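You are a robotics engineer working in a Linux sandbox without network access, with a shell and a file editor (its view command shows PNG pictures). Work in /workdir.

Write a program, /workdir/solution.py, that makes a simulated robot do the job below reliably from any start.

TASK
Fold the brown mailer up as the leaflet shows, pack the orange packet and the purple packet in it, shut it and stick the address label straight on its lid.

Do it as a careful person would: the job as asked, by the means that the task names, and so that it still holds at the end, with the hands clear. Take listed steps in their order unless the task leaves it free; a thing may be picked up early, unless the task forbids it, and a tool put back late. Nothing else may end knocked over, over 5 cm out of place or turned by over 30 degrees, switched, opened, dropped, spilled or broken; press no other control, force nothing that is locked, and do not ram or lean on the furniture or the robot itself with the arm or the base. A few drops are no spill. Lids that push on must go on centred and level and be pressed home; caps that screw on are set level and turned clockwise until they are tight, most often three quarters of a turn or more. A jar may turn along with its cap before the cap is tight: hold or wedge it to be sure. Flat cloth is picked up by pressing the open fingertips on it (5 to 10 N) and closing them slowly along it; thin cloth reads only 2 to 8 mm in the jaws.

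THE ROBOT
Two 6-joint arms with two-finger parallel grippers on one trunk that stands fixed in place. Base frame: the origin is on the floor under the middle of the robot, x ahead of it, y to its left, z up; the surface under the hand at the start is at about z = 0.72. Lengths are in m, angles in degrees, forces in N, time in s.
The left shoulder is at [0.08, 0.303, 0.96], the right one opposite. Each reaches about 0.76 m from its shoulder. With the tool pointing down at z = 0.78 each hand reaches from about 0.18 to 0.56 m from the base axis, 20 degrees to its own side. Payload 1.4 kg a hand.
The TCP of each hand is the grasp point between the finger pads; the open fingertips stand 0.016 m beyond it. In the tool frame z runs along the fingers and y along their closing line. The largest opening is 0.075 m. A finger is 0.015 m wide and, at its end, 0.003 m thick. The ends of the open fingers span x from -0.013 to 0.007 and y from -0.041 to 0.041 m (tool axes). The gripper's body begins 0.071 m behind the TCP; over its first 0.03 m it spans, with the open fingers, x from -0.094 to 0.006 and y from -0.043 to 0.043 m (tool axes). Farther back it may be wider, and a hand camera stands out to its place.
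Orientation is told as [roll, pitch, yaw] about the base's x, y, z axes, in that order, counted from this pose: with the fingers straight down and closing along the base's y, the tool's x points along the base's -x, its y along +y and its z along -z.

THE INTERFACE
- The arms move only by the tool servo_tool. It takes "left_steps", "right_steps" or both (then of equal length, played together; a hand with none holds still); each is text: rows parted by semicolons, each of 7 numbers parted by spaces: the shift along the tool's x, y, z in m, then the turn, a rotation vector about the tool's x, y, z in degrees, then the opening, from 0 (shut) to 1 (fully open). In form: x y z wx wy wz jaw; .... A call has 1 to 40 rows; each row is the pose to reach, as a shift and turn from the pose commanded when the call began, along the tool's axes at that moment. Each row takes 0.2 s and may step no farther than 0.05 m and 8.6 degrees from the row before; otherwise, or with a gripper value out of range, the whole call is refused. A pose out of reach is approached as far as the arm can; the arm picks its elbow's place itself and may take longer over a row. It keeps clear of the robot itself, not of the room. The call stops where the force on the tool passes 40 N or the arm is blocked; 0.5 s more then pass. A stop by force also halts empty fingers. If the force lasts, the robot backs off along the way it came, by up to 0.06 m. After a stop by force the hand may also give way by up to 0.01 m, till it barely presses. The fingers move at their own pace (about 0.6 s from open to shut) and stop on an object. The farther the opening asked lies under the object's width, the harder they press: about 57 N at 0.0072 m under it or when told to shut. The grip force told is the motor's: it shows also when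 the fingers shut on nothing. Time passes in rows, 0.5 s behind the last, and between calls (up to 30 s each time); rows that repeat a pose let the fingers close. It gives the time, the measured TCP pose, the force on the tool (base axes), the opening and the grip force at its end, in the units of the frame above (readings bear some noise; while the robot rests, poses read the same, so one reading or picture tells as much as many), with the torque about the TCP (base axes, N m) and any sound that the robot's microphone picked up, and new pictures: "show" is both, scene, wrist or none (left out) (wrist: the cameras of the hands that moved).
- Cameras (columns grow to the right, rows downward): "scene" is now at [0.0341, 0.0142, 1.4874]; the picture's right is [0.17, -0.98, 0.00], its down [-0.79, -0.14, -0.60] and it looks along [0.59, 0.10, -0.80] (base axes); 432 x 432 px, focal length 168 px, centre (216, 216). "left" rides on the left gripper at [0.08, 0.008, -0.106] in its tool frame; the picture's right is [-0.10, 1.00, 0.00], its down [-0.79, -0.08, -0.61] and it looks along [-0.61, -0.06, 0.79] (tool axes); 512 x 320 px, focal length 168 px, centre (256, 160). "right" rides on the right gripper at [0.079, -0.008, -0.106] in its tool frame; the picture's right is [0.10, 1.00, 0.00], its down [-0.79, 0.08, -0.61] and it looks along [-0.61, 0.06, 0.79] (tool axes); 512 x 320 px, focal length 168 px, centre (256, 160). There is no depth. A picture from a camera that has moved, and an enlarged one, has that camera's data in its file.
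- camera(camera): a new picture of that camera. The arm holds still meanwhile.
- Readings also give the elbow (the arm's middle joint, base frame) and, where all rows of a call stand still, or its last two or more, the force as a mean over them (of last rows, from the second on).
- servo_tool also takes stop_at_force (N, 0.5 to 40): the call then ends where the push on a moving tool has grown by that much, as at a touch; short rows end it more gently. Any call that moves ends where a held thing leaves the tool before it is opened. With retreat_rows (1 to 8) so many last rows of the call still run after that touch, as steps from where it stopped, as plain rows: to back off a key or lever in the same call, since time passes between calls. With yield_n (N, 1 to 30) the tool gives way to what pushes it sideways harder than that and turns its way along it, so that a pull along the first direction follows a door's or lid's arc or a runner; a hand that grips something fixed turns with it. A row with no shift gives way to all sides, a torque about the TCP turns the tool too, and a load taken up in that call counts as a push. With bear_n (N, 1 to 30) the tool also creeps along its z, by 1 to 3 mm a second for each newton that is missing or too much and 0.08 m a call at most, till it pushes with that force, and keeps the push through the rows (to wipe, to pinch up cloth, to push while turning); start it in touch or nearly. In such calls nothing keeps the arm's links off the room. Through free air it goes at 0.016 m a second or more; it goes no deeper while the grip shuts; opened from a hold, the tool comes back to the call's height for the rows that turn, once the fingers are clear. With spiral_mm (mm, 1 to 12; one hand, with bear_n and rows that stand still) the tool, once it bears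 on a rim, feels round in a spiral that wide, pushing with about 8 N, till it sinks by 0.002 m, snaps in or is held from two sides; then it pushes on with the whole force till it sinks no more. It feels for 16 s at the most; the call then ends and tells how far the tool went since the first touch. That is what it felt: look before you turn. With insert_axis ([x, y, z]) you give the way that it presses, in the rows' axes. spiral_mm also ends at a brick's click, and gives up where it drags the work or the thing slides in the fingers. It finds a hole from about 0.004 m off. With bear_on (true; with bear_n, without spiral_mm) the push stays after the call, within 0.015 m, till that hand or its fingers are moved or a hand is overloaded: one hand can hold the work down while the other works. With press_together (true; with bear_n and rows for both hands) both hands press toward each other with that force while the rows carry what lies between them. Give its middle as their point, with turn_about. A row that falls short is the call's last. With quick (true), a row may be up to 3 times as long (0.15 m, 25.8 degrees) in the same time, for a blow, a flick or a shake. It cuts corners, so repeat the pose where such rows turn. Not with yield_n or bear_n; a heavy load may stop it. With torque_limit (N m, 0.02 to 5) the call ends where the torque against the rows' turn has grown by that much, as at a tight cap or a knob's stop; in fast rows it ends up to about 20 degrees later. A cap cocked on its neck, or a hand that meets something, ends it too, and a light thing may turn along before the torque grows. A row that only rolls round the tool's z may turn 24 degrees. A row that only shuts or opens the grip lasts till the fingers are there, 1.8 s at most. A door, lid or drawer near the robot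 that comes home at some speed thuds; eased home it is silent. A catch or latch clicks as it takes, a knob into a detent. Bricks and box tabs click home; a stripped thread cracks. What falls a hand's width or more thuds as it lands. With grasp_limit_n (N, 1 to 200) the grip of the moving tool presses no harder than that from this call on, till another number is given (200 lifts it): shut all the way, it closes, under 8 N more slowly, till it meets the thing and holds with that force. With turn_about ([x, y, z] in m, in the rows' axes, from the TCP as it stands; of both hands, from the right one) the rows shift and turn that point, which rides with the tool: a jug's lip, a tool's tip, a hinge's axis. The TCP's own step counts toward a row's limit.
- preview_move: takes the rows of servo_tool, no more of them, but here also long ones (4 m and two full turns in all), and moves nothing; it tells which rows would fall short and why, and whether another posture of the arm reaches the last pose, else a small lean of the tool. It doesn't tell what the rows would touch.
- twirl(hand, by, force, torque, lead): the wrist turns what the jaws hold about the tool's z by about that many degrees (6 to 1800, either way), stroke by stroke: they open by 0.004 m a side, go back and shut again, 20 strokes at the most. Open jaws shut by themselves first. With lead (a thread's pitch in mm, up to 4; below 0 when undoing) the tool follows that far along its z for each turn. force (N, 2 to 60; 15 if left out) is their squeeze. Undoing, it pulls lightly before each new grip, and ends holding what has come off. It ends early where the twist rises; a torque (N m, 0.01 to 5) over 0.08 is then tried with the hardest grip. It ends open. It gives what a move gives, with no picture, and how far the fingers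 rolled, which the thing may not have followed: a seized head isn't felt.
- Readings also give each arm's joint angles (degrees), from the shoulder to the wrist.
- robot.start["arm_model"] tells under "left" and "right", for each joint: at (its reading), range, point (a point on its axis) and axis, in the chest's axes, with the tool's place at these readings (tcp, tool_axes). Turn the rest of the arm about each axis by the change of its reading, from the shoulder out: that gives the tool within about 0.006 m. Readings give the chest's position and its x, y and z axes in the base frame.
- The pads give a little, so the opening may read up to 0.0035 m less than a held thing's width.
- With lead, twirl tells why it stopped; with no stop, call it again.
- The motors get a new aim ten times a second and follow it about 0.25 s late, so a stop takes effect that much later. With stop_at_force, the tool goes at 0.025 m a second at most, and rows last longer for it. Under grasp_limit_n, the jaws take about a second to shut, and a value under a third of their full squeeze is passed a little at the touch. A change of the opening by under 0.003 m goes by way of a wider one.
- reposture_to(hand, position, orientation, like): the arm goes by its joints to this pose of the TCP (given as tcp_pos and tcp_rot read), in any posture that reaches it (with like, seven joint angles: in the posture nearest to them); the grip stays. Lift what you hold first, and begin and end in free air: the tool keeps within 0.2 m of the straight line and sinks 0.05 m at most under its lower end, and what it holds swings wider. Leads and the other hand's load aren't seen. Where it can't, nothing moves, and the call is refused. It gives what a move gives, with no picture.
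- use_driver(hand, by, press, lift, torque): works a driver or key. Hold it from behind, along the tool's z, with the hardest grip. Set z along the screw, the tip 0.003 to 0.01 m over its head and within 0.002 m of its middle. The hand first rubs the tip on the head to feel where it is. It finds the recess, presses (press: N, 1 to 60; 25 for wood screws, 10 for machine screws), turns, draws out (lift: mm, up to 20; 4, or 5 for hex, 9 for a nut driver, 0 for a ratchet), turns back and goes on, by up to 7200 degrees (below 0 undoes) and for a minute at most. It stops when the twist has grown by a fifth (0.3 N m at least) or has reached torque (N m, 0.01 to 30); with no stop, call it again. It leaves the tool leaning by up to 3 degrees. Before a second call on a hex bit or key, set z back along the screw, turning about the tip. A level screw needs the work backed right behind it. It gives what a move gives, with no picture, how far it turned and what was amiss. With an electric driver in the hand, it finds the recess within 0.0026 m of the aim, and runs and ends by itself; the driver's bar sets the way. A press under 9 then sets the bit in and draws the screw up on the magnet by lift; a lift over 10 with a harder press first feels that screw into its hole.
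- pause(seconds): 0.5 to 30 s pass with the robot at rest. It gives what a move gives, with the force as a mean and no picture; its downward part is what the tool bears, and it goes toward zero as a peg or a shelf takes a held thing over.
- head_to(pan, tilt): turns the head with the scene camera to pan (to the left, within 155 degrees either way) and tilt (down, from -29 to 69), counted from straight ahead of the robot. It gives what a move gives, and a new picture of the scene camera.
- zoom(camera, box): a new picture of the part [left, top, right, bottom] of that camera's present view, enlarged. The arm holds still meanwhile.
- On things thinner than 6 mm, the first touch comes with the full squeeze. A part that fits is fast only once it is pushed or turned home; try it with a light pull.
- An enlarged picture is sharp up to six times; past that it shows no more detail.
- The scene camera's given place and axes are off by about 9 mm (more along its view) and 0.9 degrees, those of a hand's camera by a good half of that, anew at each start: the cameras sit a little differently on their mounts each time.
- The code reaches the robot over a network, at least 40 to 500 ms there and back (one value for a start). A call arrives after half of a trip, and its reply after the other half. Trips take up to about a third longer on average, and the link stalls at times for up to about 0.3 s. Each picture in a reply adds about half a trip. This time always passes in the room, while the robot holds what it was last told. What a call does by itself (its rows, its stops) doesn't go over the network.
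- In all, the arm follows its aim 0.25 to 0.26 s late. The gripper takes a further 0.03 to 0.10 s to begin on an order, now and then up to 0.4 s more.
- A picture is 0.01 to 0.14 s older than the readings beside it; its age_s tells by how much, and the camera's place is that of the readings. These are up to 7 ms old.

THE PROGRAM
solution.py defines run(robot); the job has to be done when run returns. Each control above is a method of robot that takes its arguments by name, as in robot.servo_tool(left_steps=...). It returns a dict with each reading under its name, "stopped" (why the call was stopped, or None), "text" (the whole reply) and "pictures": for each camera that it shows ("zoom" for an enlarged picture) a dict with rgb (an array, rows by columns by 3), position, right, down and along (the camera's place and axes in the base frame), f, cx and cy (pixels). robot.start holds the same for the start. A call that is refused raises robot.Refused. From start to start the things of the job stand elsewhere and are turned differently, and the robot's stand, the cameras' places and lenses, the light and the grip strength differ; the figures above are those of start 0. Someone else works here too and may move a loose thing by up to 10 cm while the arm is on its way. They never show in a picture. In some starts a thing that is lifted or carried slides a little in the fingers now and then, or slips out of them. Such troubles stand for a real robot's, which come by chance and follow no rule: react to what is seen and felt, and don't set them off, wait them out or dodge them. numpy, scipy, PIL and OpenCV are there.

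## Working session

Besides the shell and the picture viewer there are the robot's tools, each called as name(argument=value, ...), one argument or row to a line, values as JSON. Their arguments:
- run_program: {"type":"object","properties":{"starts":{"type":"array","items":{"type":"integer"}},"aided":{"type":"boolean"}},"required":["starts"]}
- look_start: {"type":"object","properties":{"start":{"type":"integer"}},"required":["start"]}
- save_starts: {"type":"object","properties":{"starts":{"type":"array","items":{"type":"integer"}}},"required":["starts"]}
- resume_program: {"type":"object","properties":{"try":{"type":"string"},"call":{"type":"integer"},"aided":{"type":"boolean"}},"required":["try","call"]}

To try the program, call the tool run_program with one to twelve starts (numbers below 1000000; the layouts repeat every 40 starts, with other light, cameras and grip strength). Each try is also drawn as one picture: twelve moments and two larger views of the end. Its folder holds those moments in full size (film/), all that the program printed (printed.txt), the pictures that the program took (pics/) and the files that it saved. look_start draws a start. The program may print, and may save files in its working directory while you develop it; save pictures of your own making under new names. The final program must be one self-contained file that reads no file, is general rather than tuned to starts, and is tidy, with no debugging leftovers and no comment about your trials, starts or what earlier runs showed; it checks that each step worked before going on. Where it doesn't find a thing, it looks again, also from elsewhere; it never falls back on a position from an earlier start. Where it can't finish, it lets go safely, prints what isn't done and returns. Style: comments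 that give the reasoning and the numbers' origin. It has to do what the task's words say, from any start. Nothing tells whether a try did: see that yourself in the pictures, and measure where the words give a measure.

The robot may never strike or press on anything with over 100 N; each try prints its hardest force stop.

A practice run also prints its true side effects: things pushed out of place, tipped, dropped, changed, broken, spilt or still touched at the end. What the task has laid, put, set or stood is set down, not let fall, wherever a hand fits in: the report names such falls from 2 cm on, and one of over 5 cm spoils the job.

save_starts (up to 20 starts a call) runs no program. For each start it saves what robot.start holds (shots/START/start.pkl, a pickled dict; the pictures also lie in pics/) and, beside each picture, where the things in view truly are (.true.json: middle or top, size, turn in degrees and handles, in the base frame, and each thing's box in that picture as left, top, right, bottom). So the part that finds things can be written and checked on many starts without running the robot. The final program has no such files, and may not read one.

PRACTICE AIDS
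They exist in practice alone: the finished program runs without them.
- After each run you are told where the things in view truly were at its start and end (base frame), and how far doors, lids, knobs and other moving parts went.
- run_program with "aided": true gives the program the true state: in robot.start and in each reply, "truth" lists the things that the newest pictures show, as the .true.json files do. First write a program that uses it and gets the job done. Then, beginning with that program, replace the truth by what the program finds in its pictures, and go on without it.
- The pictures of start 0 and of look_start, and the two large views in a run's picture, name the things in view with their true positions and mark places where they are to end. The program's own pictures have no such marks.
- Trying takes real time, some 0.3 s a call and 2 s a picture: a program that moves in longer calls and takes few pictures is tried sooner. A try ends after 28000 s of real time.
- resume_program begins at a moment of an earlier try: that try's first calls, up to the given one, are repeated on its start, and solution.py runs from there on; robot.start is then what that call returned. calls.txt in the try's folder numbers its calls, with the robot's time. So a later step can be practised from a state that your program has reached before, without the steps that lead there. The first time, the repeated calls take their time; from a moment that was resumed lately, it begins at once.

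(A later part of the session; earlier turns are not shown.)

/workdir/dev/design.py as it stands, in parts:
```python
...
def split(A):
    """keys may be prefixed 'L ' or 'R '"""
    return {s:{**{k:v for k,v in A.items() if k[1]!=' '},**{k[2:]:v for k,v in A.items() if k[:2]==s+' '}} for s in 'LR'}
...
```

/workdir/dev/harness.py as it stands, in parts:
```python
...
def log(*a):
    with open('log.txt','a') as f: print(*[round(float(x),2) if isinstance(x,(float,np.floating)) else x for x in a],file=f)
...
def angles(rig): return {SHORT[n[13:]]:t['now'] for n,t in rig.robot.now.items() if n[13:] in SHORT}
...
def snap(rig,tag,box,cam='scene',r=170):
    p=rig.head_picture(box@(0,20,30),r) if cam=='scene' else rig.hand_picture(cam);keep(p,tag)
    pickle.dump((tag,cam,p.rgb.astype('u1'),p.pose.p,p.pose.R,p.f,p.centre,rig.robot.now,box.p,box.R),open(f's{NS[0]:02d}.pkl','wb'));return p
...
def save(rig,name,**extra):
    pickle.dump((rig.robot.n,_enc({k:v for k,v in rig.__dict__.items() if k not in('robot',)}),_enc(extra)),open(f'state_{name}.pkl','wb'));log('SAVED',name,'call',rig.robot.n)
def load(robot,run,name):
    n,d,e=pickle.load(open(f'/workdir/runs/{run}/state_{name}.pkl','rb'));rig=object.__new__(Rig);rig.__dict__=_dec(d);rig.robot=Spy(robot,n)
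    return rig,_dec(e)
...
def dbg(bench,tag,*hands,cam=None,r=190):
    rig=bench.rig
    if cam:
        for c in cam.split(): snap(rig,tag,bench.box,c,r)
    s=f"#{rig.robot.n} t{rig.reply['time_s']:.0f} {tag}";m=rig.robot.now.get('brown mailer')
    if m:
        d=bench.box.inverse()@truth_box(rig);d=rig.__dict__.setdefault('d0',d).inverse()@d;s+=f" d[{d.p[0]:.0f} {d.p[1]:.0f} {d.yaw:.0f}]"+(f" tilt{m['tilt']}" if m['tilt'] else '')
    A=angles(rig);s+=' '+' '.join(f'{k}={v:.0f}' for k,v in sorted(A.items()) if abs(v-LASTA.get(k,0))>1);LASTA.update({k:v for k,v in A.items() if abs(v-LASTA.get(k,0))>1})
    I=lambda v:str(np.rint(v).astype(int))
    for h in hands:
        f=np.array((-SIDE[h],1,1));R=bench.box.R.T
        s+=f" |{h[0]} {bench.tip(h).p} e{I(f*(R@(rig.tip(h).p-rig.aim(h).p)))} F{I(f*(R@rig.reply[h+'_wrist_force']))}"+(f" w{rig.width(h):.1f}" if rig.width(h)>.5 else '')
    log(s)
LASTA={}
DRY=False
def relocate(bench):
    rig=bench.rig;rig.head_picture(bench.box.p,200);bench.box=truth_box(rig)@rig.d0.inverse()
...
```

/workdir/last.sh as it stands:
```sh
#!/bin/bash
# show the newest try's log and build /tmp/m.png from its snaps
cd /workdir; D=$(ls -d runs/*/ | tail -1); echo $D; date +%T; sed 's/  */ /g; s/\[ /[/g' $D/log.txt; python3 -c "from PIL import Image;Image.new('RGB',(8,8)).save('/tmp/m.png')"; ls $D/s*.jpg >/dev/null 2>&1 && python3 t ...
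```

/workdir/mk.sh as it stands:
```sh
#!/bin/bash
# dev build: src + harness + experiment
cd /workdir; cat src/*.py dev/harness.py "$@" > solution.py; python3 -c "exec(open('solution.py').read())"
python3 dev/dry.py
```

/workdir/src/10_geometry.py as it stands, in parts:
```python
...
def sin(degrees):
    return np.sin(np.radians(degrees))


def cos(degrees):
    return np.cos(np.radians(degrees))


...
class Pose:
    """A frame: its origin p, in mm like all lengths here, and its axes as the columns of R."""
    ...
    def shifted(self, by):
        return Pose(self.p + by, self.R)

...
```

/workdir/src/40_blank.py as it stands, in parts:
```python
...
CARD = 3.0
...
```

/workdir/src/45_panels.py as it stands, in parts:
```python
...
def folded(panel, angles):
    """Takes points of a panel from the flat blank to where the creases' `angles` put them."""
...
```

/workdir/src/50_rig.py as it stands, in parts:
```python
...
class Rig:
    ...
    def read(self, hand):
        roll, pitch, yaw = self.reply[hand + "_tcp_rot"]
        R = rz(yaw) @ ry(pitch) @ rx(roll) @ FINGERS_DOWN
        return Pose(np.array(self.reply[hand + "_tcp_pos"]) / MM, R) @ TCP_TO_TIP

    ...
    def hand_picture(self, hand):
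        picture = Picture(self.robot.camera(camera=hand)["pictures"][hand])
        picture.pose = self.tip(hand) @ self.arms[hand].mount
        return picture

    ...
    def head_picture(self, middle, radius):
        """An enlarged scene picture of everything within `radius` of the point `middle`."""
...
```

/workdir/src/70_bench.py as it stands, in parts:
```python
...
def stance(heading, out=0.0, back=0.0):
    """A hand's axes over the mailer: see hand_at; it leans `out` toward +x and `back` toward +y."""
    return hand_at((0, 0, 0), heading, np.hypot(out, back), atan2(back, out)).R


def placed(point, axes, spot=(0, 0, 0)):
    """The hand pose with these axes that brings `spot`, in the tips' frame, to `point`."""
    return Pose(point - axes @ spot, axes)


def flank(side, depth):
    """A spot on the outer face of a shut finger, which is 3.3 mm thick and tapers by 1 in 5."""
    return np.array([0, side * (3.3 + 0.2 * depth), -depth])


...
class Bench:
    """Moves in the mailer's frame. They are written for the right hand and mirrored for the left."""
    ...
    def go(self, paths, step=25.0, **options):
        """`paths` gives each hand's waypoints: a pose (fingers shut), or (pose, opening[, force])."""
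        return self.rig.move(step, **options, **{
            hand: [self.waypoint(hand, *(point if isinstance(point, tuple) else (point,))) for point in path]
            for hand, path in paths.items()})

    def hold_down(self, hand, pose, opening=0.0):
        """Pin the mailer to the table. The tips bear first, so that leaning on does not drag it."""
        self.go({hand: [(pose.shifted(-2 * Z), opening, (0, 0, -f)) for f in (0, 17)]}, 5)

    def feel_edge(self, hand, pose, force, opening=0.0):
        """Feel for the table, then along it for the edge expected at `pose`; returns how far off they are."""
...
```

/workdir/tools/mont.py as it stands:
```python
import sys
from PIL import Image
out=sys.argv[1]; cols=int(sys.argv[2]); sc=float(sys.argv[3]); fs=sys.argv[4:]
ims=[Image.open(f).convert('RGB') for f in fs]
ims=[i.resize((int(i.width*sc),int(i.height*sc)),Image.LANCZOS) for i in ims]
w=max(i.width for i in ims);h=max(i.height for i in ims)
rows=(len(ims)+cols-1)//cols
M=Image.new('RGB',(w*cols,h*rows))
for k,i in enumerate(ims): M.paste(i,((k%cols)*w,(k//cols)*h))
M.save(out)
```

resume_program(
  try="048_start1",
  call=129,
  aided=true,
)

```text
start 1: the program ran to its end; ended at 302 s after 19 calls; force stops 0; side effects: ord mailer left inner is still touched; picture: runs/049_start1/film.png
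truly, at the start (base frame, m): brown mailer middle [0.414, -0.024, 0.721], turned -91.0 degrees; orange packet middle [0.505, 0.259, 0.728], turned 54.0 degrees; brown mailer inside top [0.418, -0.024, 0.723], turned -91.0 degrees; purple packet middle [0.601, 0.2, 0.728], turned 85.0 degrees; address label middle [0.459, -0.368, 0.795], turned -84.0 degrees; brown mailer right front ear middle [0.333, -0.125, 0.721], turned to -0.0 degrees (shut 90.0, open 0.0); pin cap middle [0.38, 0.535, 0.738], turned -47.0 degrees; brown mailer right wall top middle [0.412, -0.166, 0.721], turned to 0.0 degrees (shut 90.0, open 0.0); brown mailer right outer wall middle [0.412, -0.135, 0.721], turned to -0.0 degrees (shut 90.0, open 0.0); brown mailer right inner wall middle [0.411, -0.196, 0.721], turned to 0.0 degrees (shut 90.0, open 0.0); brown mailer front wall middle [0.334, -0.023, 0.721], turned to 0.0 degrees (shut 90.0, open 0.0); wooden hub middle [0.39, 0.615, 0.746], turned -118.0 degrees; axle cap middle [0.445, 0.534, 0.742], turned 81.0 degrees; brown mailer right back ear middle [0.491, -0.128, 0.721], turned to 0.0 degrees (shut 90.0, open 0.0); bobbin cradle middle [0.465, 0.58, 0.73], turned -90.0 degrees; brown mailer back wall middle [0.494, -0.025, 0.721], turned to -0.0 degrees (shut 90.0, open 0.0)
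truly, at the end (base frame, m): brown mailer middle [0.365, -0.012, 0.722], turned -81.0 degrees; orange packet middle [0.505, 0.259, 0.728], turned 54.0 degrees; brown mailer inside top [0.369, -0.011, 0.723], turned -81.0 degrees; purple packet middle [0.601, 0.2, 0.728], turned 85.0 degrees; address label middle [0.459, -0.368, 0.795], turned -84.0 degrees; brown mailer left inner wall middle [0.338, 0.158, 0.721], turned to 1.1 degrees (shut 90.0, open 0.0); brown mailer left wall top middle [0.343, 0.128, 0.721], turned to -0.9 degrees (shut 90.0, open 0.0); brown mailer left outer wall middle [0.348, 0.098, 0.722], turned to -0.0 degrees (shut 90.0, open 0.0); brown mailer right front ear middle [0.342, -0.102, 0.752], turned to 78.0 degrees (shut 90.0, open 0.0); brown mailer right back ear middle [0.417, -0.09, 0.753], turned to 75.6 degrees (shut 90.0, open 0.0); brown mailer left front ear middle [0.29, 0.08, 0.747], turned to -1.1 degrees (shut 90.0, open 0.0); brown mailer right lid wing middle [0.458, -0.09, 0.824], turned to 1.0 degrees (shut 90.0, open 0.0); brown mailer left back ear middle [0.409, 0.099, 0.746], turned to -0.8 degrees (shut 90.0, open 0.0); brown mailer right outer wall middle [0.383, -0.122, 0.722], turned to 0.6 degrees (shut 90.0, open 0.0); brown mailer lid middle [0.444, 0.001, 0.824], turned to 4.7 degrees (shut 90.0, open 0.0); brown mailer right wall top middle [0.387, -0.152, 0.724], turned to 31.0 degrees (shut 90.0, open 0.0)
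truly, parts that move: brown mailer right front ear turns from 90 (shut) to 0 (open) degrees: -0 at the start, -1.1 to 134.7 on the way, 78 at the end; brown mailer right wall top turns from 90 (shut) to 0 (open) degrees: 0 at the start, -0.2 to 31 on the way, 31 at the end; brown mailer right outer wall turns from 90 (shut) to 0 (open) degrees: -0 at the start, -0 to 0.6 on the way, 0.6 at the end; brown mailer right inner wall turns from 90 (shut) to 0 (open) degrees: 0 at the start, -1.2 to 0.1 on the way, -1.2 at the end; brown mailer front wall turns from 90 (shut) to 0 (open) degrees: 0 at the start, 0 to 86.3 on the way, 76 at the end; brown mailer right back ear turns from 90 (shut) to 0 (open) degrees: 0 at the start, -0.8 to 131.4 on the way, 75.6 at the end; brown mailer back wall turns from 90 (shut) to 0 (open) degrees: -0 at the start, -0 to 78.3 on the way, 72.8 at the end; brown mailer left lid wing turns from 90 (shut) to 0 (open) degrees: -12.3 at the start, -12.4 to -12.3 on the way, -12.4 at the end
```

```bash
cd /workdir && ./last.sh 3 0.8
```

```text
runs/049_start1/
18:01:15
#129 t273 d[-0 -0 0] Lfe=-1 Li=1 Lw=-12 Rbe=76 Rfe=78
#132 t282 felt d[-0 -0 0] |r [198.1 -0.6 -2. ] e[14 9 5] F[7 -4 12]
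#134 t286 up d[-0 -0 0] Ri=-1 Rt=31 |r [114.2 3.8 91.1] e[1 2 2] F[2 -5 0]
#136 t289 over d[-0 -0 0] F=76 |r [67.8 2.4 50.5] e[0 0 0] F[-1 3 -2] w69.8
#138 t291 110 d[-0 -0 0] B=73 |r [62.9 2.5 39.5] e[-1 1 1] F[3 -4 0] w48.5
#140 t293 150 d[-0 -0 0] |r [70.8 1.5 25.4] e[0 1 2] F[3 -3 2] w30.2
#142 t295 11 d[-0 -0 0] |r [78.4 0.7 21.2] e[-1 1 1] F[-1 -1 1] w11.4
#144 t297 pinched d[-0 -0 0] |r [78.6 0.5 21. ] e[-1 0 1] F[0 -1 0]
#147 t300 off d[-0 -0 0] Lid=5 |r [79.4 -1.6 88.4] e[0 -2 -2] F[0 0 -2] w29.9
SAVED side call 148
```

View /tmp/m.png

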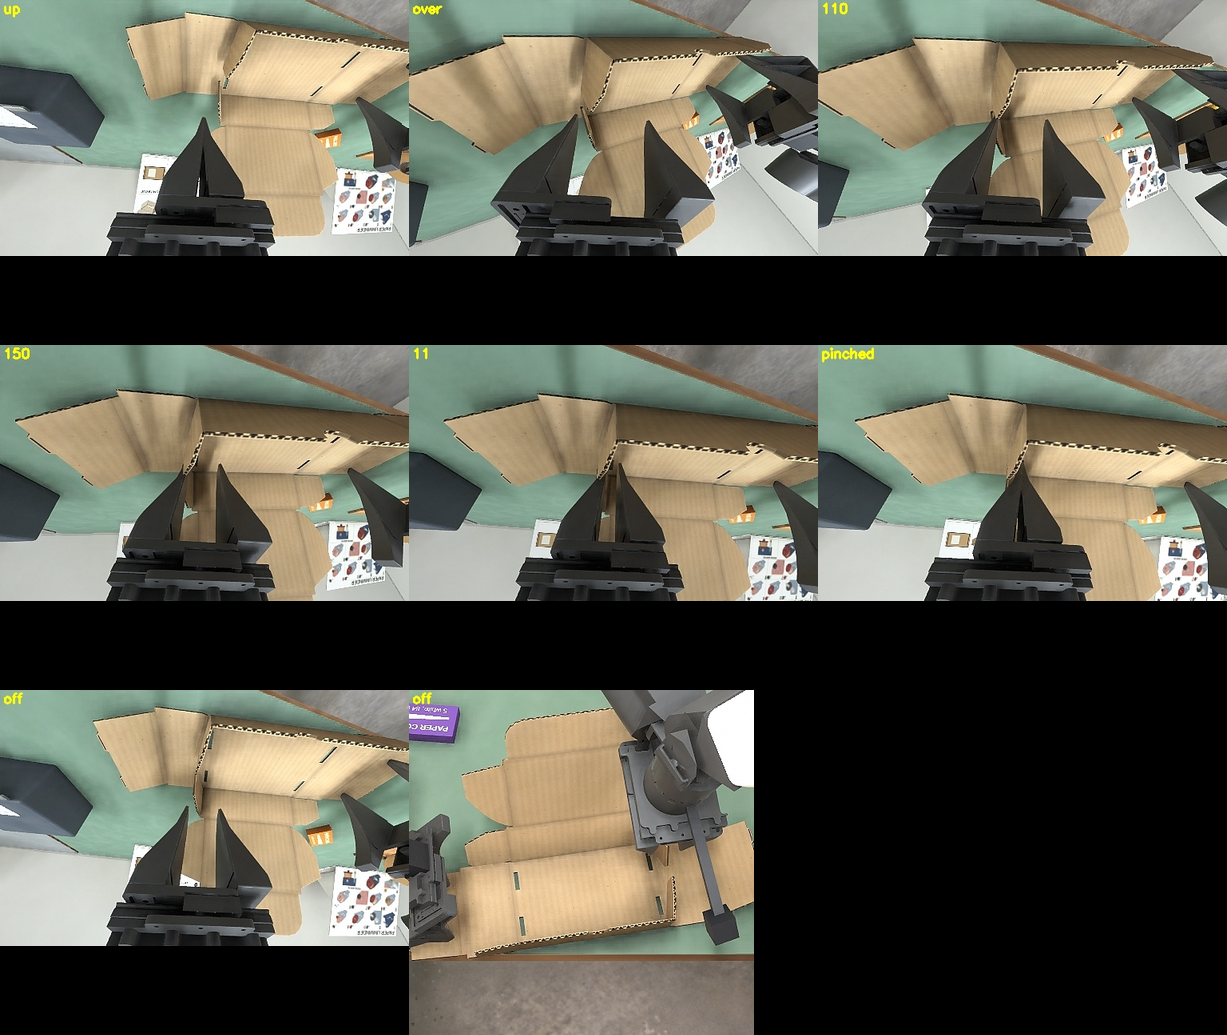

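```bash
cd /workdir
cat > src/76_sides.py <<'E'
# -------------------------------------------------------------- side walls

def side_panel(outer, bend):
    """The inner wall's pose; `bend` is that of the two creases at the wall's top together."""
    return folded("inner", {"outer": outer, "top": min(bend, 90), "inner": max(bend - 90, 0)})


def raise_side(bench, hand):
    def at_edge(bend, depth, opening, clear=0.0):
        """The outer finger's pad on the free edge, `depth` up from its tip."""
        axes = stance(90, np.interp(bend, (0, 45, 90), (-3, -20, 0)) if depth == 0 else 0, -20)
        return placed(side_panel(0, bend) @ (197.7 + clear, 0, 0), axes,
                      (0, -opening / 2, -depth) if opening else flank(1, depth))

    start = at_edge(0, 0, 0, 7)
    bench.go({hand: [start.shifted(z * Z) for z in (60, 12)]})
    level = bench.feel_edge(hand, at_edge(0, 0, 0), -6 * X)
    bench.go({hand: [(at_edge(b, 0, 0).shifted(level + b / 6 * Z), 0, -f * X) for b, f in ((0, 7), (12, 7), (25, 6), (40, 4), (55, 3))]}, 10, rest=3)
    dbg(bench, "stroke", hand, cam=hand)
    bench.go({hand: [at_edge(55, 0, 0, 15), (at_edge(40, 0, 50, 25), 50), (at_edge(18, 14, 70, 10), 70)]})
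    dbg(bench, "astride", hand, cam=hand)
    bench.go({hand: [(at_edge(b, 14, w), w, -2 * X) for b, w in ((18, 66), (32, 60), (46, 50), (60, 40), (75, 26))]
              + [(at_edge(90, 20, 10), 10)]}, 8)

    def gripping(outer, bend):
        return placed(side_panel(outer, bend) @ (197.7, 0, CARD / 2), stance(90, 90 - outer - bend, -20), (0, 0, -20))

    bench.go({hand: [gripping(0, 90)]}, rest=3)
    dbg(bench, "gripped", hand, cam=hand)
    bench.go({hand: [(gripping(o, 90 - 0.8 * o), 0, 3 * np.array((-sin(o), 0, cos(o)))) for o in range(15, 91, 15)]}, 8, rest=15)
    dbg(bench, "up", hand, cam=hand)
    end = gripping(45, 45)
    bench.go({hand: [gripping(68, 32), end, (end, 20), (end, 20), (end.shifted(35 * Z), 20)]}, 12)
    dbg(bench, "let go", hand, cam=hand)


def roll_side(bench, hand):
    def on_inner(outer, bend, depth, out=0.0, opening=0.0):
        """The inner finger's tip on the inner wall's outer face, `depth` from its free edge."""
        side = np.interp(outer + bend, (150, 210), (3.3, 0))
        return placed(side_panel(outer, bend) @ (197.7 - depth, 0, 0), stance(90, out, -20), (0, opening / 2 + side, 0))

    start = on_inner(45, 45, 18, 12).shifted(25 * X)
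    bench.go({hand: [start.shifted(35 * Z), start]})
    bench.go({hand: [(on_inner(o, b, 18, out, w), w, (-2, 0, 0)) for o, b, out, w in (
        (45, 45, 12, 0), (70, 54, 12, 25), (85, 66, 18, 55), (90, 84, 24, 70))]}, 12)
    dbg(bench, "over", hand, cam=hand)
    bench.go({hand: [(on_inner(90, b, 18, out, w), w) for b, out, w in ((90, 24, 51), (110, 17, 45))]}, 8)
    dbg(bench, "110", hand, cam=hand)
    bench.go({hand: [(on_inner(90, b, 18, out, w), w) for b, out, w in ((135, 9, 37), (150, 5, 29))]}, 8)
    dbg(bench, "150", hand, cam=hand)
    home = Pose((79.7, 0, 22), stance(90, 0, -20))
    bench.go({hand: [(home.shifted(-4 * X), 20), (home, 11)]}, 8, rest=2)
    dbg(bench, "11", hand, cam=hand)
    bench.go({hand: [(home, 0)]}, 8, rest=3, grasp_limit_n=25)
    dbg(bench, "pinched", hand, cam=hand)
    bench.go({hand: [(home, 30), (home, 30), (home.shifted(70 * Z), 30)]}, grasp_limit_n=200)
    dbg(bench, "off", hand, cam=hand + " scene")


E
cat > dev/e2.py <<'E'
def main(robot):
    rig,e=load(robot,'048_start1','ears');bench=Bench(rig,e['B']);dbg(bench,'')
    aside = Pose((152, 0, CARD), stance(180, 42, 0));held=Pose((28,0,CARD),stance(180,28,0))
    bench.go({'left':[(aside,60),(aside.shifted(80*Z),60),(held.shifted(80*Z),36),(held.shifted(10*Z),36)]});bench.hold_down('left',held,36);relocate(bench)
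    raise_side(bench,'right')
    save(rig,'raised',B=bench.box)
    roll_side(bench,'right')
    relocate(bench);save(rig,'side',B=bench.box)
E
./mk.sh dev/e2.py
```

```text
{'hands': (4, 'w5', 'body', 13)} raise_side:bench.go({hand: [(gripping(o, 90 - 0.8 * o), 0, 3 * np.array((-sin(o),
{'hands': (5, 'w5', 'body', 0)} raise_side:bench.go({hand: [gripping(68, 32), end, (end, 20), (end, 20), (end.shi
{'hands': (12, 'finger', 'body', 0)} roll_side:bench.go({hand: [(home.shifted(-4 * X), 20), (home, 11)]}, 8, rest=2)
dry done
```

resume_program(
  try="048_start1",
  call=129,
  aided=true,
)

```text
start 1: the program ran to its end; ended at 326 s after 32 calls; force stops 0; side effects: ord mailer is still touched; picture: runs/050_start1/film.png
truly, at the start (base frame, m): brown mailer middle [0.414, -0.024, 0.721], turned -91.0 degrees; orange packet middle [0.505, 0.259, 0.728], turned 54.0 degrees; brown mailer inside top [0.418, -0.024, 0.723], turned -91.0 degrees; purple packet middle [0.601, 0.2, 0.728], turned 85.0 degrees; address label middle [0.459, -0.368, 0.795], turned -84.0 degrees; brown mailer right front ear middle [0.333, -0.125, 0.721], turned to -0.0 degrees (shut 90.0, open 0.0); pin cap middle [0.38, 0.535, 0.738], turned -47.0 degrees; brown mailer right wall top middle [0.412, -0.166, 0.721], turned to 0.0 degrees (shut 90.0, open 0.0); brown mailer right outer wall middle [0.412, -0.135, 0.721], turned to -0.0 degrees (shut 90.0, open 0.0); brown mailer right inner wall middle [0.411, -0.196, 0.721], turned to 0.0 degrees (shut 90.0, open 0.0); brown mailer front wall middle [0.334, -0.023, 0.721], turned to 0.0 degrees (shut 90.0, open 0.0); wooden hub middle [0.39, 0.615, 0.746], turned -118.0 degrees; axle cap middle [0.445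, 0.534, 0.742], turned 81.0 degrees; brown mailer right back ear middle [0.491, -0.128, 0.721], turned to 0.0 degrees (shut 90.0, open 0.0); bobbin cradle middle [0.465, 0.58, 0.73], turned -90.0 degrees; brown mailer back wall middle [0.494, -0.025, 0.721], turned to -0.0 degrees (shut 90.0, open 0.0)
truly, at the end (base frame, m): brown mailer middle [0.366, -0.014, 0.721], turned -81.0 degrees; orange packet middle [0.505, 0.259, 0.728], turned 54.0 degrees; brown mailer inside top [0.37, -0.013, 0.723], turned -81.0 degrees; purple packet middle [0.601, 0.2, 0.728], turned 85.0 degrees; address label middle [0.459, -0.368, 0.795], turned -84.0 degrees; brown mailer front wall middle [0.307, -0.023, 0.748], turned to 76.1 degrees (shut 90.0, open 0.0); brown mailer back wall middle [0.426, -0.005, 0.748], turned to 72.8 degrees (shut 90.0, open 0.0); brown mailer left outer wall middle [0.349, 0.096, 0.722], turned to 0.1 degrees (shut 90.0, open 0.0); brown mailer right front ear middle [0.342, -0.104, 0.752], turned to 76.3 degrees (shut 90.0, open 0.0); brown mailer right back ear middle [0.417, -0.093, 0.753], turned to 75.6 degrees (shut 90.0, open 0.0); brown mailer right lid wing middle [0.459, -0.093, 0.824], turned to 1.0 degrees (shut 90.0, open 0.0); brown mailer left front ear middle [0.292, 0.079, 0.747], turned to -1.0 degrees (shut 90.0, open 0.0); brown mailer left back ear middle [0.41, 0.097, 0.746], turned to -0.8 degrees (shut 90.0, open 0.0); brown mailer left wall top middle [0.344, 0.126, 0.722], turned to -0.6 degrees (shut 90.0, open 0.0); brown mailer right outer wall middle [0.383, -0.124, 0.722], turned to 0.7 degrees (shut 90.0, open 0.0); brown mailer lid middle [0.445, -0.002, 0.824], turned to 4.6 degrees (shut 90.0, open 0.0)
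truly, parts that move: brown mailer right front ear turns from 90 (shut) to 0 (open) degrees: -0 at the start, -0 to 78.3 on the way, 76.3 at the end; brown mailer right wall top turns from 90 (shut) to 0 (open) degrees: 0 at the start, -0.7 to 0 on the way, -0.7 at the end; brown mailer right outer wall turns from 90 (shut) to 0 (open) degrees: -0 at the start, -0 to 0.7 on the way, 0.7 at the end; brown mailer right inner wall turns from 90 (shut) to 0 (open) degrees: 0 at the start, -0.7 to 0.1 on the way, -0.6 at the end; brown mailer front wall turns from 90 (shut) to 0 (open) degrees: 0 at the start, 0 to 76.1 on the way, 76.1 at the end; brown mailer right back ear turns from 90 (shut) to 0 (open) degrees: 0 at the start, 0 to 75.7 on the way, 75.6 at the end; brown mailer back wall turns from 90 (shut) to 0 (open) degrees: -0 at the start, -0 to 72.8 on the way, 72.8 at the end; brown mailer left inner wall turns from 90 (shut) to 0 (open) degrees: 1.1 at the start, 1.1 to 1.1 on the way, 1.1 at the end
```

```bash
cd /workdir && ./last.sh 3 0.8
```

```text
runs/050_start1/
18:06:55
#129 t273 d[-0 -0 0] Lfe=-1 Li=1 Lw=-12 Rbe=76 Rfe=78
#137 t293 stroke d[1 -0 0] B=73 F=76 |r [165.3 4. 55. ] e[1 1 -1] F[1 2 -2]
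#139 t295 astride d[1 -0 0] |r [169.9 5.7 10.2] e[0 1 2] F[0 2 0] w70.0
#142 t300 gripped d[1 -0 0] |r [137.8 7.4 42.3] e[0 1 0] F[-1 1 0]
 ! 143 right hand out of reach: row 17 (row 17: the arm would meet the other arm; short by 0.006 m and 1.0 degrees)
#144 t305 up d[1 -0 0] Lid=5 |r [71.4 10.8 95.8] e[0 0 0] F[4 -4 0]
#146 t309 let go d[1 1 0] |r [122.3 7.1 114.1] e[0 0 -2] F[0 -1 -2] w20.2
SAVED raised call 146
#149 t314 over d[1 1 0] |r [70.5 3.4 48.5] e[0 1 -1] F[0 -2 2] w69.9
#151 t316 110 d[1 1 0] |r [64.6 1.7 39.6] e[-1 1 0] F[1 -4 1] w44.5
#153 t318 150 d[1 1 0] |r [70.9 2.1 26.5] e[-1 2 0] F[1 -3 0] w28.8
#155 t320 11 d[1 1 0] |r [77.7 1.2 21.7] e[-2 1 0] F[2 -4 2] w11.5
#157 t322 pinched d[1 1 0] |r [78.8 0.8 21. ] e[-1 1 -1] F[0 0 -1]
#160 t325 off d[1 1 0] Rfe=76 |r [79.6 0. 89.2] e[0 0 -3] F[0 -1 -3] w29.9
SAVED side call 161
```

View /tmp/m.png

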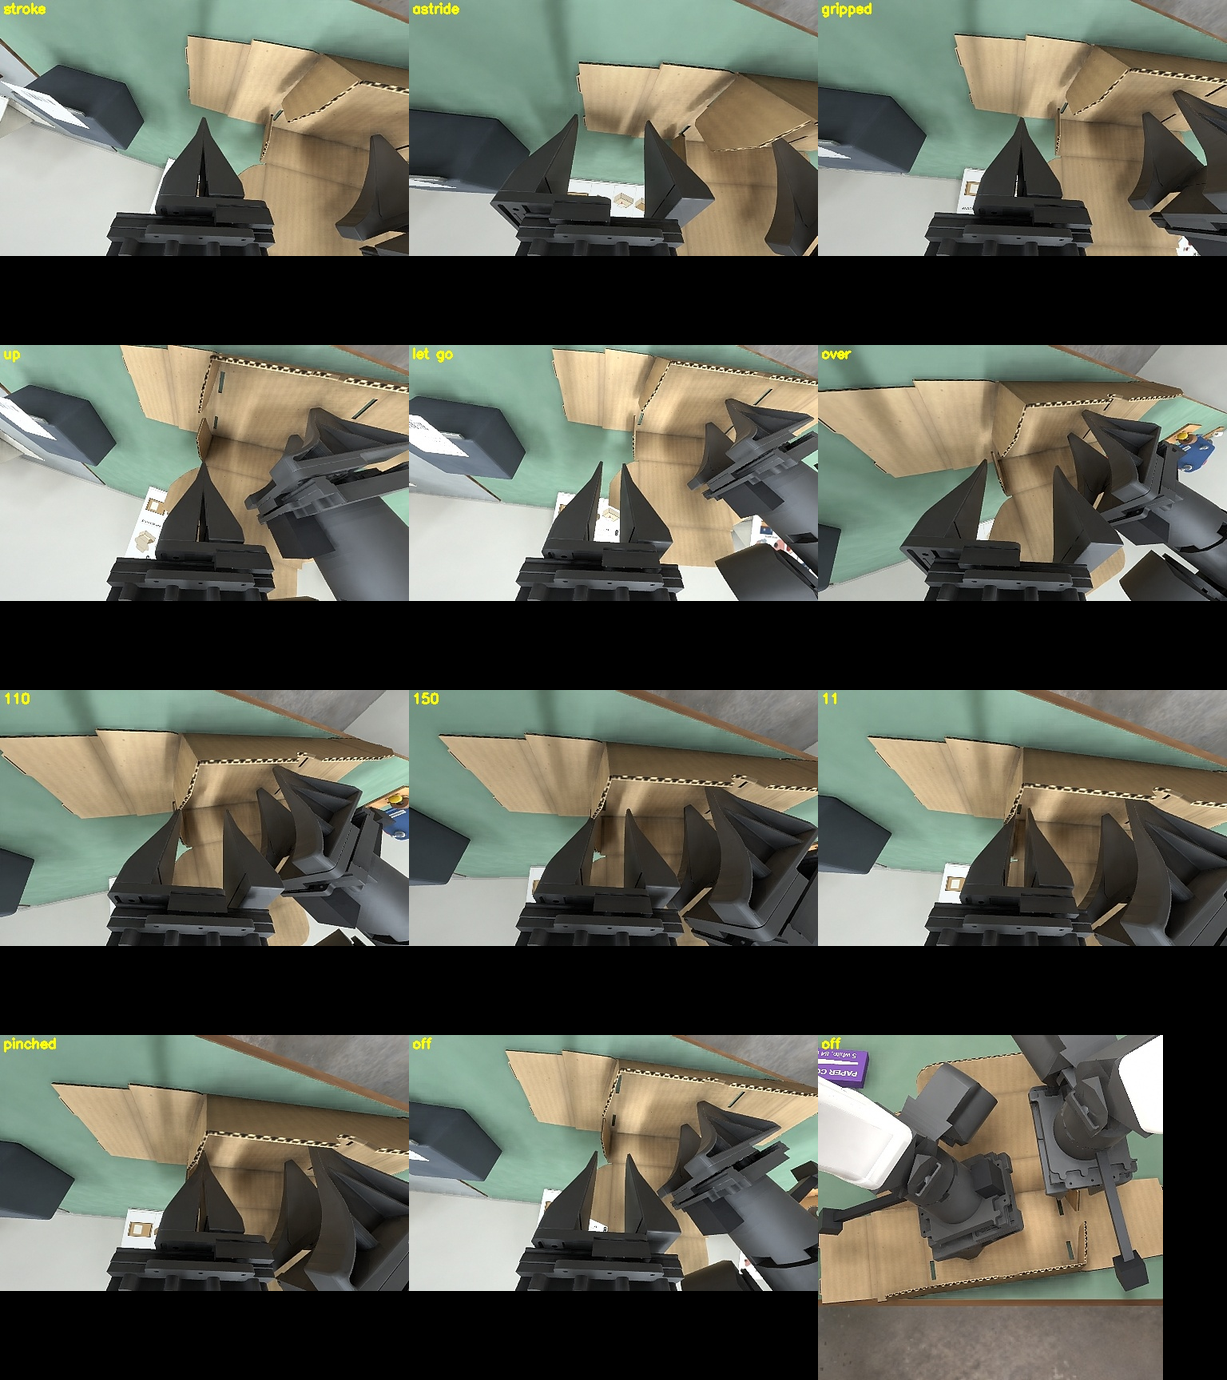

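```bash
cd /workdir && sed -n 128,136p runs/050_start1/calls.txt | cut -c1-80; cat > dev/e3.py <<'E'
def main(robot):
    rig,e=load(robot,'048_start1','ears');bench=Bench(rig,e['B']);dbg(bench,'');hand='right'
    aside = Pose((152, 0, CARD), stance(180, 42, 0));held=Pose((32,0,CARD),stance(180,30,0))
    bench.go({'left':[(aside,60),(aside.shifted(80*Z),60),(held.shifted(80*Z),36),(held.shifted(10*Z),36)]});bench.hold_down('left',held,36);relocate(bench)
    save(rig,'held',B=bench.box)
    for out0,out1,back,f,w,rise,step in((-3,-10,-20,7,0,3,10),(0,0,-20,7,0,0,10),(0,0,-20,10,0,0,10),(8,8,-20,7,0,0,10),(8,8,-20,10,0,0,10),(8,8,-5,7,0,0,10),(0,0,-5,7,0,0,10),(0,0,0,7,0,0,10),(0,0,-20,7,30,0,10),(0,0,0,7,30,0,10),(-8,-8,-20,7,30,0,10),(-10,-10,-20,10,0,0,10),(0,0,-20,7,0,0,3),(0,0,-20,5,0,0,10)):
        def at(b,clear=0):
            return placed(side_panel(0,b)@(197.7+clear,0,0),stance(90,out0+(out1-out0)*b/18,back),(0,-w/2,0) if w else flank(1,0))
        bench.go({hand:[(at(0,10).shifted(z*Z),w) for z in (30,12)]})
        level=bench.feel_edge(hand,at(0),-6*X,w)
        bench.go({hand:[(at(b).shifted(level+b/18*rise*Z),w,-f*X) for b in(0,9,18)]},step,rest=3)
        if not DRY:
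            rig.hand_picture(hand);A=angles(rig);log(out0,out1,back,f,w,rise,step,'lvl',level,[A.get(k) for k in('Ro','Rt','Ri')],bench.tip(hand).p-at(18).p-level)
        bench.go({hand:[(at(18,12),w)]})
E
./mk.sh dev/e3.py
```

```text
128 273.7 s zoom
129 274.2 s zoom
130 278.0 s servo_tool
131 281.0 s servo_tool
132 281.3 s zoom
133 285.1 s servo_tool
134 286.9 s servo_tool
135 289.3 s servo_tool
136 292.7 s servo_tool
dry done
```

resume_program(
  try="048_start1",
  call=129,
  aided=true,
)

```text
start 1: the program ran to its end; ended at 421 s after 87 calls; force stops 0; side effects: ord mailer is still touched; picture: runs/051_start1/film.png
truly, at the start (base frame, m): brown mailer middle [0.414, -0.024, 0.721], turned -91.0 degrees; orange packet middle [0.505, 0.259, 0.728], turned 54.0 degrees; brown mailer inside top [0.418, -0.024, 0.723], turned -91.0 degrees; purple packet middle [0.601, 0.2, 0.728], turned 85.0 degrees; address label middle [0.459, -0.368, 0.795], turned -84.0 degrees; brown mailer right front ear middle [0.333, -0.125, 0.721], turned to -0.0 degrees (shut 90.0, open 0.0); pin cap middle [0.38, 0.535, 0.738], turned -47.0 degrees; brown mailer right wall top middle [0.412, -0.166, 0.721], turned to 0.0 degrees (shut 90.0, open 0.0); brown mailer right outer wall middle [0.412, -0.135, 0.721], turned to -0.0 degrees (shut 90.0, open 0.0); brown mailer right inner wall middle [0.411, -0.196, 0.721], turned to 0.0 degrees (shut 90.0, open 0.0); brown mailer front wall middle [0.334, -0.023, 0.721], turned to 0.0 degrees (shut 90.0, open 0.0); wooden hub middle [0.39, 0.615, 0.746], turned -118.0 degrees; axle cap middle [0.445, 0.534, 0.742], turned 81.0 degrees; brown mailer right back ear middle [0.491, -0.128, 0.721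], turned to 0.0 degrees (shut 90.0, open 0.0); bobbin cradle middle [0.465, 0.58, 0.73], turned -90.0 degrees; brown mailer back wall middle [0.494, -0.025, 0.721], turned to -0.0 degrees (shut 90.0, open 0.0)
truly, at the end (base frame, m): brown mailer middle [0.366, -0.014, 0.721], turned -81.0 degrees; orange packet middle [0.505, 0.259, 0.728], turned 54.0 degrees; brown mailer inside top [0.37, -0.013, 0.723], turned -81.0 degrees; purple packet middle [0.601, 0.2, 0.728], turned 85.0 degrees; address label middle [0.459, -0.368, 0.795], turned -84.0 degrees; brown mailer right inner wall middle [0.392, -0.184, 0.722], turned to 0.7 degrees (shut 90.0, open 0.0); brown mailer left outer wall middle [0.349, 0.096, 0.722], turned to 0.1 degrees (shut 90.0, open 0.0); brown mailer front wall middle [0.308, -0.022, 0.748], turned to 76.0 degrees (shut 90.0, open 0.0); brown mailer back wall middle [0.426, -0.004, 0.748], turned to 72.8 degrees (shut 90.0, open 0.0); brown mailer right wall top middle [0.388, -0.154, 0.722], turned to 0.6 degrees (shut 90.0, open 0.0); brown mailer left front ear middle [0.292, 0.079, 0.747], turned to -1.0 degrees (shut 90.0, open 0.0); brown mailer left back ear middle [0.411, 0.097, 0.746], turned to -0.7 degrees (shut 90.0, open 0.0); brown mailer left wall top middle [0.345, 0.127, 0.722], turned to -0.7 degrees (shut 90.0, open 0.0); brown mailer right outer wall middle [0.383, -0.123, 0.721], turned to -0.0 degrees (shut 90.0, open 0.0); brown mailer lid middle [0.445, -0.001, 0.824], turned to 4.5 degrees (shut 90.0, open 0.0); brown mailer right front ear middle [0.343, -0.103, 0.752], turned to 78.1 degrees (shut 90.0, open 0.0)
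truly, parts that move: brown mailer right front ear turns from 90 (shut) to 0 (open) degrees: -0 at the start, -0 to 78.3 on the way, 78.1 at the end; brown mailer right wall top turns from 90 (shut) to 0 (open) degrees: 0 at the start, -0.5 to 9.4 on the way, 0.6 at the end; brown mailer right outer wall turns from 90 (shut) to 0 (open) degrees: -0 at the start, -0 to 4.8 on the way, -0 at the end; brown mailer right inner wall turns from 90 (shut) to 0 (open) degrees: 0 at the start, 0 to 9.6 on the way, 0.7 at the end; brown mailer front wall turns from 90 (shut) to 0 (open) degrees: 0 at the start, 0 to 76.1 on the way, 76 at the end; brown mailer right back ear turns from 90 (shut) to 0 (open) degrees: 0 at the start, 0 to 75.7 on the way, 75.6 at the end; brown mailer back wall turns from 90 (shut) to 0 (open) degrees: -0 at the start, -0 to 72.8 on the way, 72.8 at the end; brown mailer left inner wall turns from 90 (shut) to 0 (open) degrees: 1.1 at the start, 1.1 to 1.1 on the way, 1.1 at the end
```

```bash
cd /workdir && ./last.sh 3 0.8
```

```text
runs/051_start1/
18:11:59
#129 t273 d[-0 -0 0] Lfe=-1 Li=1 Lw=-12 Rbe=76 Rfe=78
SAVED held call 132
-3 -10 -20 7 0 3 10 lvl [-2.7 -0. -2.6] [1.1, 8.7, 8.6] [-1. 1.2 2.7]
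0 0 -20 7 0 0 10 lvl [-2.3 -0. -2.4] [2.1, 6.2, 6.0] [-0.1 0.8 -0.7]
0 0 -20 10 0 0 10 lvl [-2.5 -0. -2.6] [0.0, 9.0, 8.9] [-1.8 0.8 -0. ]
8 8 -20 7 0 0 10 lvl [4.5 0. -2.4] [4.8, 3.7, 3.2] [-5.6 -0.3 -0.6]
8 8 -20 10 0 0 10 lvl [3.8 0. -2.6] [2.7, 6.1, 5.9] [-6.8 0.9 0.5]
8 8 -5 7 0 0 10 lvl [-2.8 0. -3.4] [2.4, 6.4, 6.1] [0.3 1.3 -0.8]
0 0 -5 7 0 0 10 lvl [-2.5 -0. -3.8] [3.0, 6.0, 5.7] [0.2 0.7 -0.5]
0 0 0 7 0 0 10 lvl [-2.4 0. -4.4] [1.3, 7.5, 7.2] [-0.3 2. -0.5]
0 0 -20 7 30 0 10 lvl [-5.3 0. -0.6] [0.0, -0.2, 0.2] [-18.8 4.3 2. ]
0 0 0 7 30 0 10 lvl [-9.4 0. -1.7] [0.1, -0.2, 0.2] [-18.5 2. -1. ]
-8 -8 -20 7 30 0 10 lvl [2.8 0. 0. ] [0.1, -0.5, 0.5] [-20.8 4.6 -0.5]
-10 -10 -20 10 0 0 10 lvl [-2.5 -0. -2.2] [-0.0, 9.4, 9.6] [-1.9 1.6 1.4]
0 0 -20 7 0 0 3 lvl [-2.3 -0. -2.4] [1.8, 6.6, 6.4] [0. 0.8 -0.9]
0 0 -20 5 0 0 10 lvl [-1.9 -0. -2.3] [4.5, 4.3, 3.9] [0.6 0.3 -0.3]
```

```bash
cd /workdir && cat > dev/e3.py <<'E'
def main(robot):
    rig,e=load(robot,'051_start1','held');bench=Bench(rig,e['B']);hand='right'
    V=((90,-3,-16,6),(90,-3,-16,10),(90,-3,-33,6),(90,-3,-33,10),(180,35,3,6),(180,35,3,10),(90,0,0,10))
    for top in(30,36):
      for hd,out0,out1,f in V:
        def at(b,clear=0):
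            return placed(side_panel(0,b)@(197.7+clear,0,0),stance(hd,out0+(out1-out0)*b/36,-15 if hd==90 else 0),flank(1,0) if hd==90 else (-6,0,0))
        bench.go({hand:[at(0,10).shifted(z*Z) for z in (30,12)]})
        level=bench.feel_edge(hand,at(0),-6*X)
        bench.go({hand:[(at(b).shifted(level),0,-f*X) for b in np.linspace(0,top,5)]},10,rest=3)
        if not DRY:
            rig.head_picture(bench.box@(150,0,0),60);A=angles(rig);log(top,hd,out0,out1,f,'lvl',level,[A.get(k) for k in('Ro','Rt','Ri')],bench.tip(hand).p-at(top).p-level)
        bench.go({hand:[at(top,15)]})
E
./mk.sh dev/e3.py | sort | uniq -c
```

```text
      1 dry done
```

resume_program(
  try="051_start1",
  call=132,
  aided=true,
)

```text
start 1: the program ran to its end; ended at 438 s after 84 calls; force stops 0; side effects: ord mailer is still touched; picture: runs/052_start1/film.png
truly, at the start (base frame, m): brown mailer middle [0.414, -0.024, 0.721], turned -91.0 degrees; orange packet middle [0.505, 0.259, 0.728], turned 54.0 degrees; brown mailer inside top [0.418, -0.024, 0.723], turned -91.0 degrees; purple packet middle [0.601, 0.2, 0.728], turned 85.0 degrees; address label middle [0.459, -0.368, 0.795], turned -84.0 degrees; brown mailer right front ear middle [0.333, -0.125, 0.721], turned to -0.0 degrees (shut 90.0, open 0.0); pin cap middle [0.38, 0.535, 0.738], turned -47.0 degrees; brown mailer right wall top middle [0.412, -0.166, 0.721], turned to 0.0 degrees (shut 90.0, open 0.0); brown mailer right outer wall middle [0.412, -0.135, 0.721], turned to -0.0 degrees (shut 90.0, open 0.0); brown mailer right inner wall middle [0.411, -0.196, 0.721], turned to 0.0 degrees (shut 90.0, open 0.0); brown mailer front wall middle [0.334, -0.023, 0.721],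 turned to 0.0 degrees (shut 90.0, open 0.0); wooden hub middle [0.39, 0.615, 0.746], turned -118.0 degrees; axle cap middle [0.445, 0.534, 0.742], turned 81.0 degrees; brown mailer right back ear middle [0.491, -0.128, 0.721], turned to 0.0 degrees (shut 90.0, open 0.0); bobbin cradle middle [0.465, 0.58, 0.73], turned -90.0 degrees; brown mailer back wall middle [0.494, -0.025, 0.721], turned to -0.0 degrees (shut 90.0, open 0.0)
truly, at the end (base frame, m): brown mailer middle [0.367, -0.014, 0.721], turned -81.0 degrees; orange packet middle [0.505, 0.259, 0.728], turned 54.0 degrees; brown mailer inside top [0.371, -0.013, 0.723], turned -81.0 degrees; purple packet middle [0.601, 0.2, 0.728], turned 85.0 degrees; address label middle [0.451, -0.38, 0.755], turned -84.0 degrees; brown mailer right inner wall middle [0.391, -0.175, 0.742], turned to 45.0 degrees (shut 90.0, open 0.0); brown mailer left outer wall middle [0.35, 0.096, 0.722], turned to 0.1 degrees (shut 90.0, open 0.0); brown mailer front wall middle [0.308, -0.023, 0.748], turned to 76.0 degrees (shut 90.0, open 0.0); brown mailer back wall middle [0.427, -0.005, 0.748], turned to 72.7 degrees (shut 90.0, open 0.0); brown mailer right wall top middle [0.388, -0.154, 0.722], turned to 1.2 degrees (shut 90.0, open 0.0); brown mailer left front ear middle [0.292, 0.079, 0.747], turned to -0.9 degrees (shut 90.0, open 0.0); brown mailer left back ear middle [0.411, 0.097, 0.746], turned to -0.7 degrees (shut 90.0, open 0.0); brown mailer left wall top middle [0.345, 0.126, 0.722], turned to -0.7 degrees (shut 90.0, open 0.0); brown mailer right outer wall middle [0.383, -0.123, 0.722], turned to 0.8 degrees (shut 90.0, open 0.0); brown mailer right front ear middle [0.343, -0.103, 0.752], turned to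 78.1 degrees (shut 90.0, open 0.0); brown mailer lid middle [0.446, -0.002, 0.824], turned to 4.5 degrees (shut 90.0, open 0.0)
truly, parts that move: brown mailer right front ear turns from 90 (shut) to 0 (open) degrees: -0 at the start, -0 to 78.3 on the way, 78.1 at the end; brown mailer right wall top turns from 90 (shut) to 0 (open) degrees: 0 at the start, -0.4 to 14.9 on the way, 1.2 at the end; brown mailer right outer wall turns from 90 (shut) to 0 (open) degrees: -0 at the start, -0.1 to 8.9 on the way, 0.8 at the end; brown mailer right inner wall turns from 90 (shut) to 0 (open) degrees: 0 at the start, 0 to 83.3 on the way, 45 at the end; brown mailer front wall turns from 90 (shut) to 0 (open) degrees: 0 at the start, 0 to 76.1 on the way, 76 at the end; brown mailer right back ear turns from 90 (shut) to 0 (open) degrees: 0 at the start, 0 to 75.7 on the way, 75.5 at the end; brown mailer back wall turns from 90 (shut) to 0 (open) degrees: -0 at the start, -0 to 72.8 on the way, 72.7 at the end; brown mailer left inner wall turns from 90 (shut) to 0 (open) degrees: 1.1 at the start, 0.6 to 1.1 on the way, 0.6 at the end
```

```bash
cd /workdir && ./last.sh 3 0.8
```

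```text
runs/052_start1/
18:17:20
30 90 -3 -16 6 lvl [-2.4 -0. -2.8] [3.5, 12.0, 11.6] [0.4 1.5 0.9]
30 90 -3 -16 10 lvl [-2.6 -0. -3. ] [-0.0, 14.9, 16.6] [-2.3 1.4 1. ]
30 90 -3 -33 6 lvl [-2.3 -0. -2.9] [1.2, 14.9, 18.0] [-1.5 1.2 2. ]
30 90 -3 -33 10 lvl [-2. -0. -2.9] [-0.0, 14.5, 24.1] [-4. 1. 2.9]
30 180 35 3 6 lvl [-1.1 0. 1.1] [0.0, 0.3, 9.1] [-18.3 2.1 -0.9]
30 180 35 3 10 lvl [-2.5 0. 1.1] [-0.0, 12.6, 31.9] [-5.7 2.9 2.1]
30 90 0 0 10 lvl [-2.1 0. -2.8] [-0.0, 12.1, 37.0] [-9.5 1.7 1.7]
36 90 -3 -16 6 lvl [-1.5 -0. -2.5] [1.2, 13.1, 43.3] [-8. 2.2 0.4]
36 90 -3 -16 10 lvl [-1.7 0. -2.6] [-0.0, 10.5, 60.7] [-18. 2.3 1.1]
36 90 -3 -33 6 lvl [-1.6 0. -3. ] [-0.0, 10.3, 64.6] [-9.1 2.1 -0.7]
36 90 -3 -33 10 lvl [-3. -0. -2.8] [-0.1, 6.8, 83.3] [-19.6 1.3 -2.3]
36 180 35 3 6 lvl [-10.2 0. 1.2] [6.7, 8.0, 75.3] [-15.9 2.3 0.1]
36 180 35 3 10 lvl [-10.1 0. 1.2] [8.9, 9.7, 83.1] [-27.3 2.3 -0.1]
36 90 0 0 10 lvl [-9.7 -0. -2.7] [8.5, 6.5, 69.5] [-25.9 2.7 2. ]
```

```bash
cd /workdir
python3 - <<'E'
s=open('src/76_sides.py').read()
s=s.replace('"top": min(bend, 90), "inner": max(bend - 90, 0)','"top": bend / 2, "inner": bend / 2')
s=s.replace("(at_edge(b, 0, 0).shifted(level + b / 6 * Z), 0, -f * X) for b, f in ((0, 7), (12, 7), (25, 6), (40, 4), (55, 3))]}, 10, rest=3)","(at_edge(b, 0, 0).shifted(level), 0, -f * X) for b, f in ((0, 9), (12, 9), (25, 9), (38, 9), (50, 7))]}, 10, rest=10)")
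s=s.replace("at_edge(55, 0, 0, 15)","at_edge(50, 0, 0, 15)").replace("(-3, -20, 0)","(-3, -25, 0)").replace("90 - 0.8 * o","90 - 0.88 * o")
s=s.replace('    dbg(bench, "stroke", hand, cam=hand)','    dbg(bench, "stroke", hand, cam="truth")').replace('''    dbg(bench, "gripped", hand, cam=hand)
''','''    dbg(bench, "gripped", hand, cam=hand)
    assert DRY or LASTA.get("Rt", 0) + LASTA.get("Ri", 0) > 60
''')
open('src/76_sides.py','w').write(s)
h=open('dev/harness.py').read()
h=h.replace("for c in cam.split(): snap(rig,tag,bench.box,c,r)","for c in cam.split(): rig.hand_picture(hands[0]) if c=='truth' and not DRY else snap(rig,tag,bench.box,c,r)")
open('dev/harness.py','w').write(h)
E
cat > dev/e2.py <<'E'
def main(robot):
    rig,e=load(robot,'051_start1','held');bench=Bench(rig,e['B'])
    raise_side(bench,'right')
    save(rig,'raised',B=bench.box)
    roll_side(bench,'right')
    relocate(bench);save(rig,'side',B=bench.box)
E
./mk.sh dev/e2.py
```

```text
dry done
```

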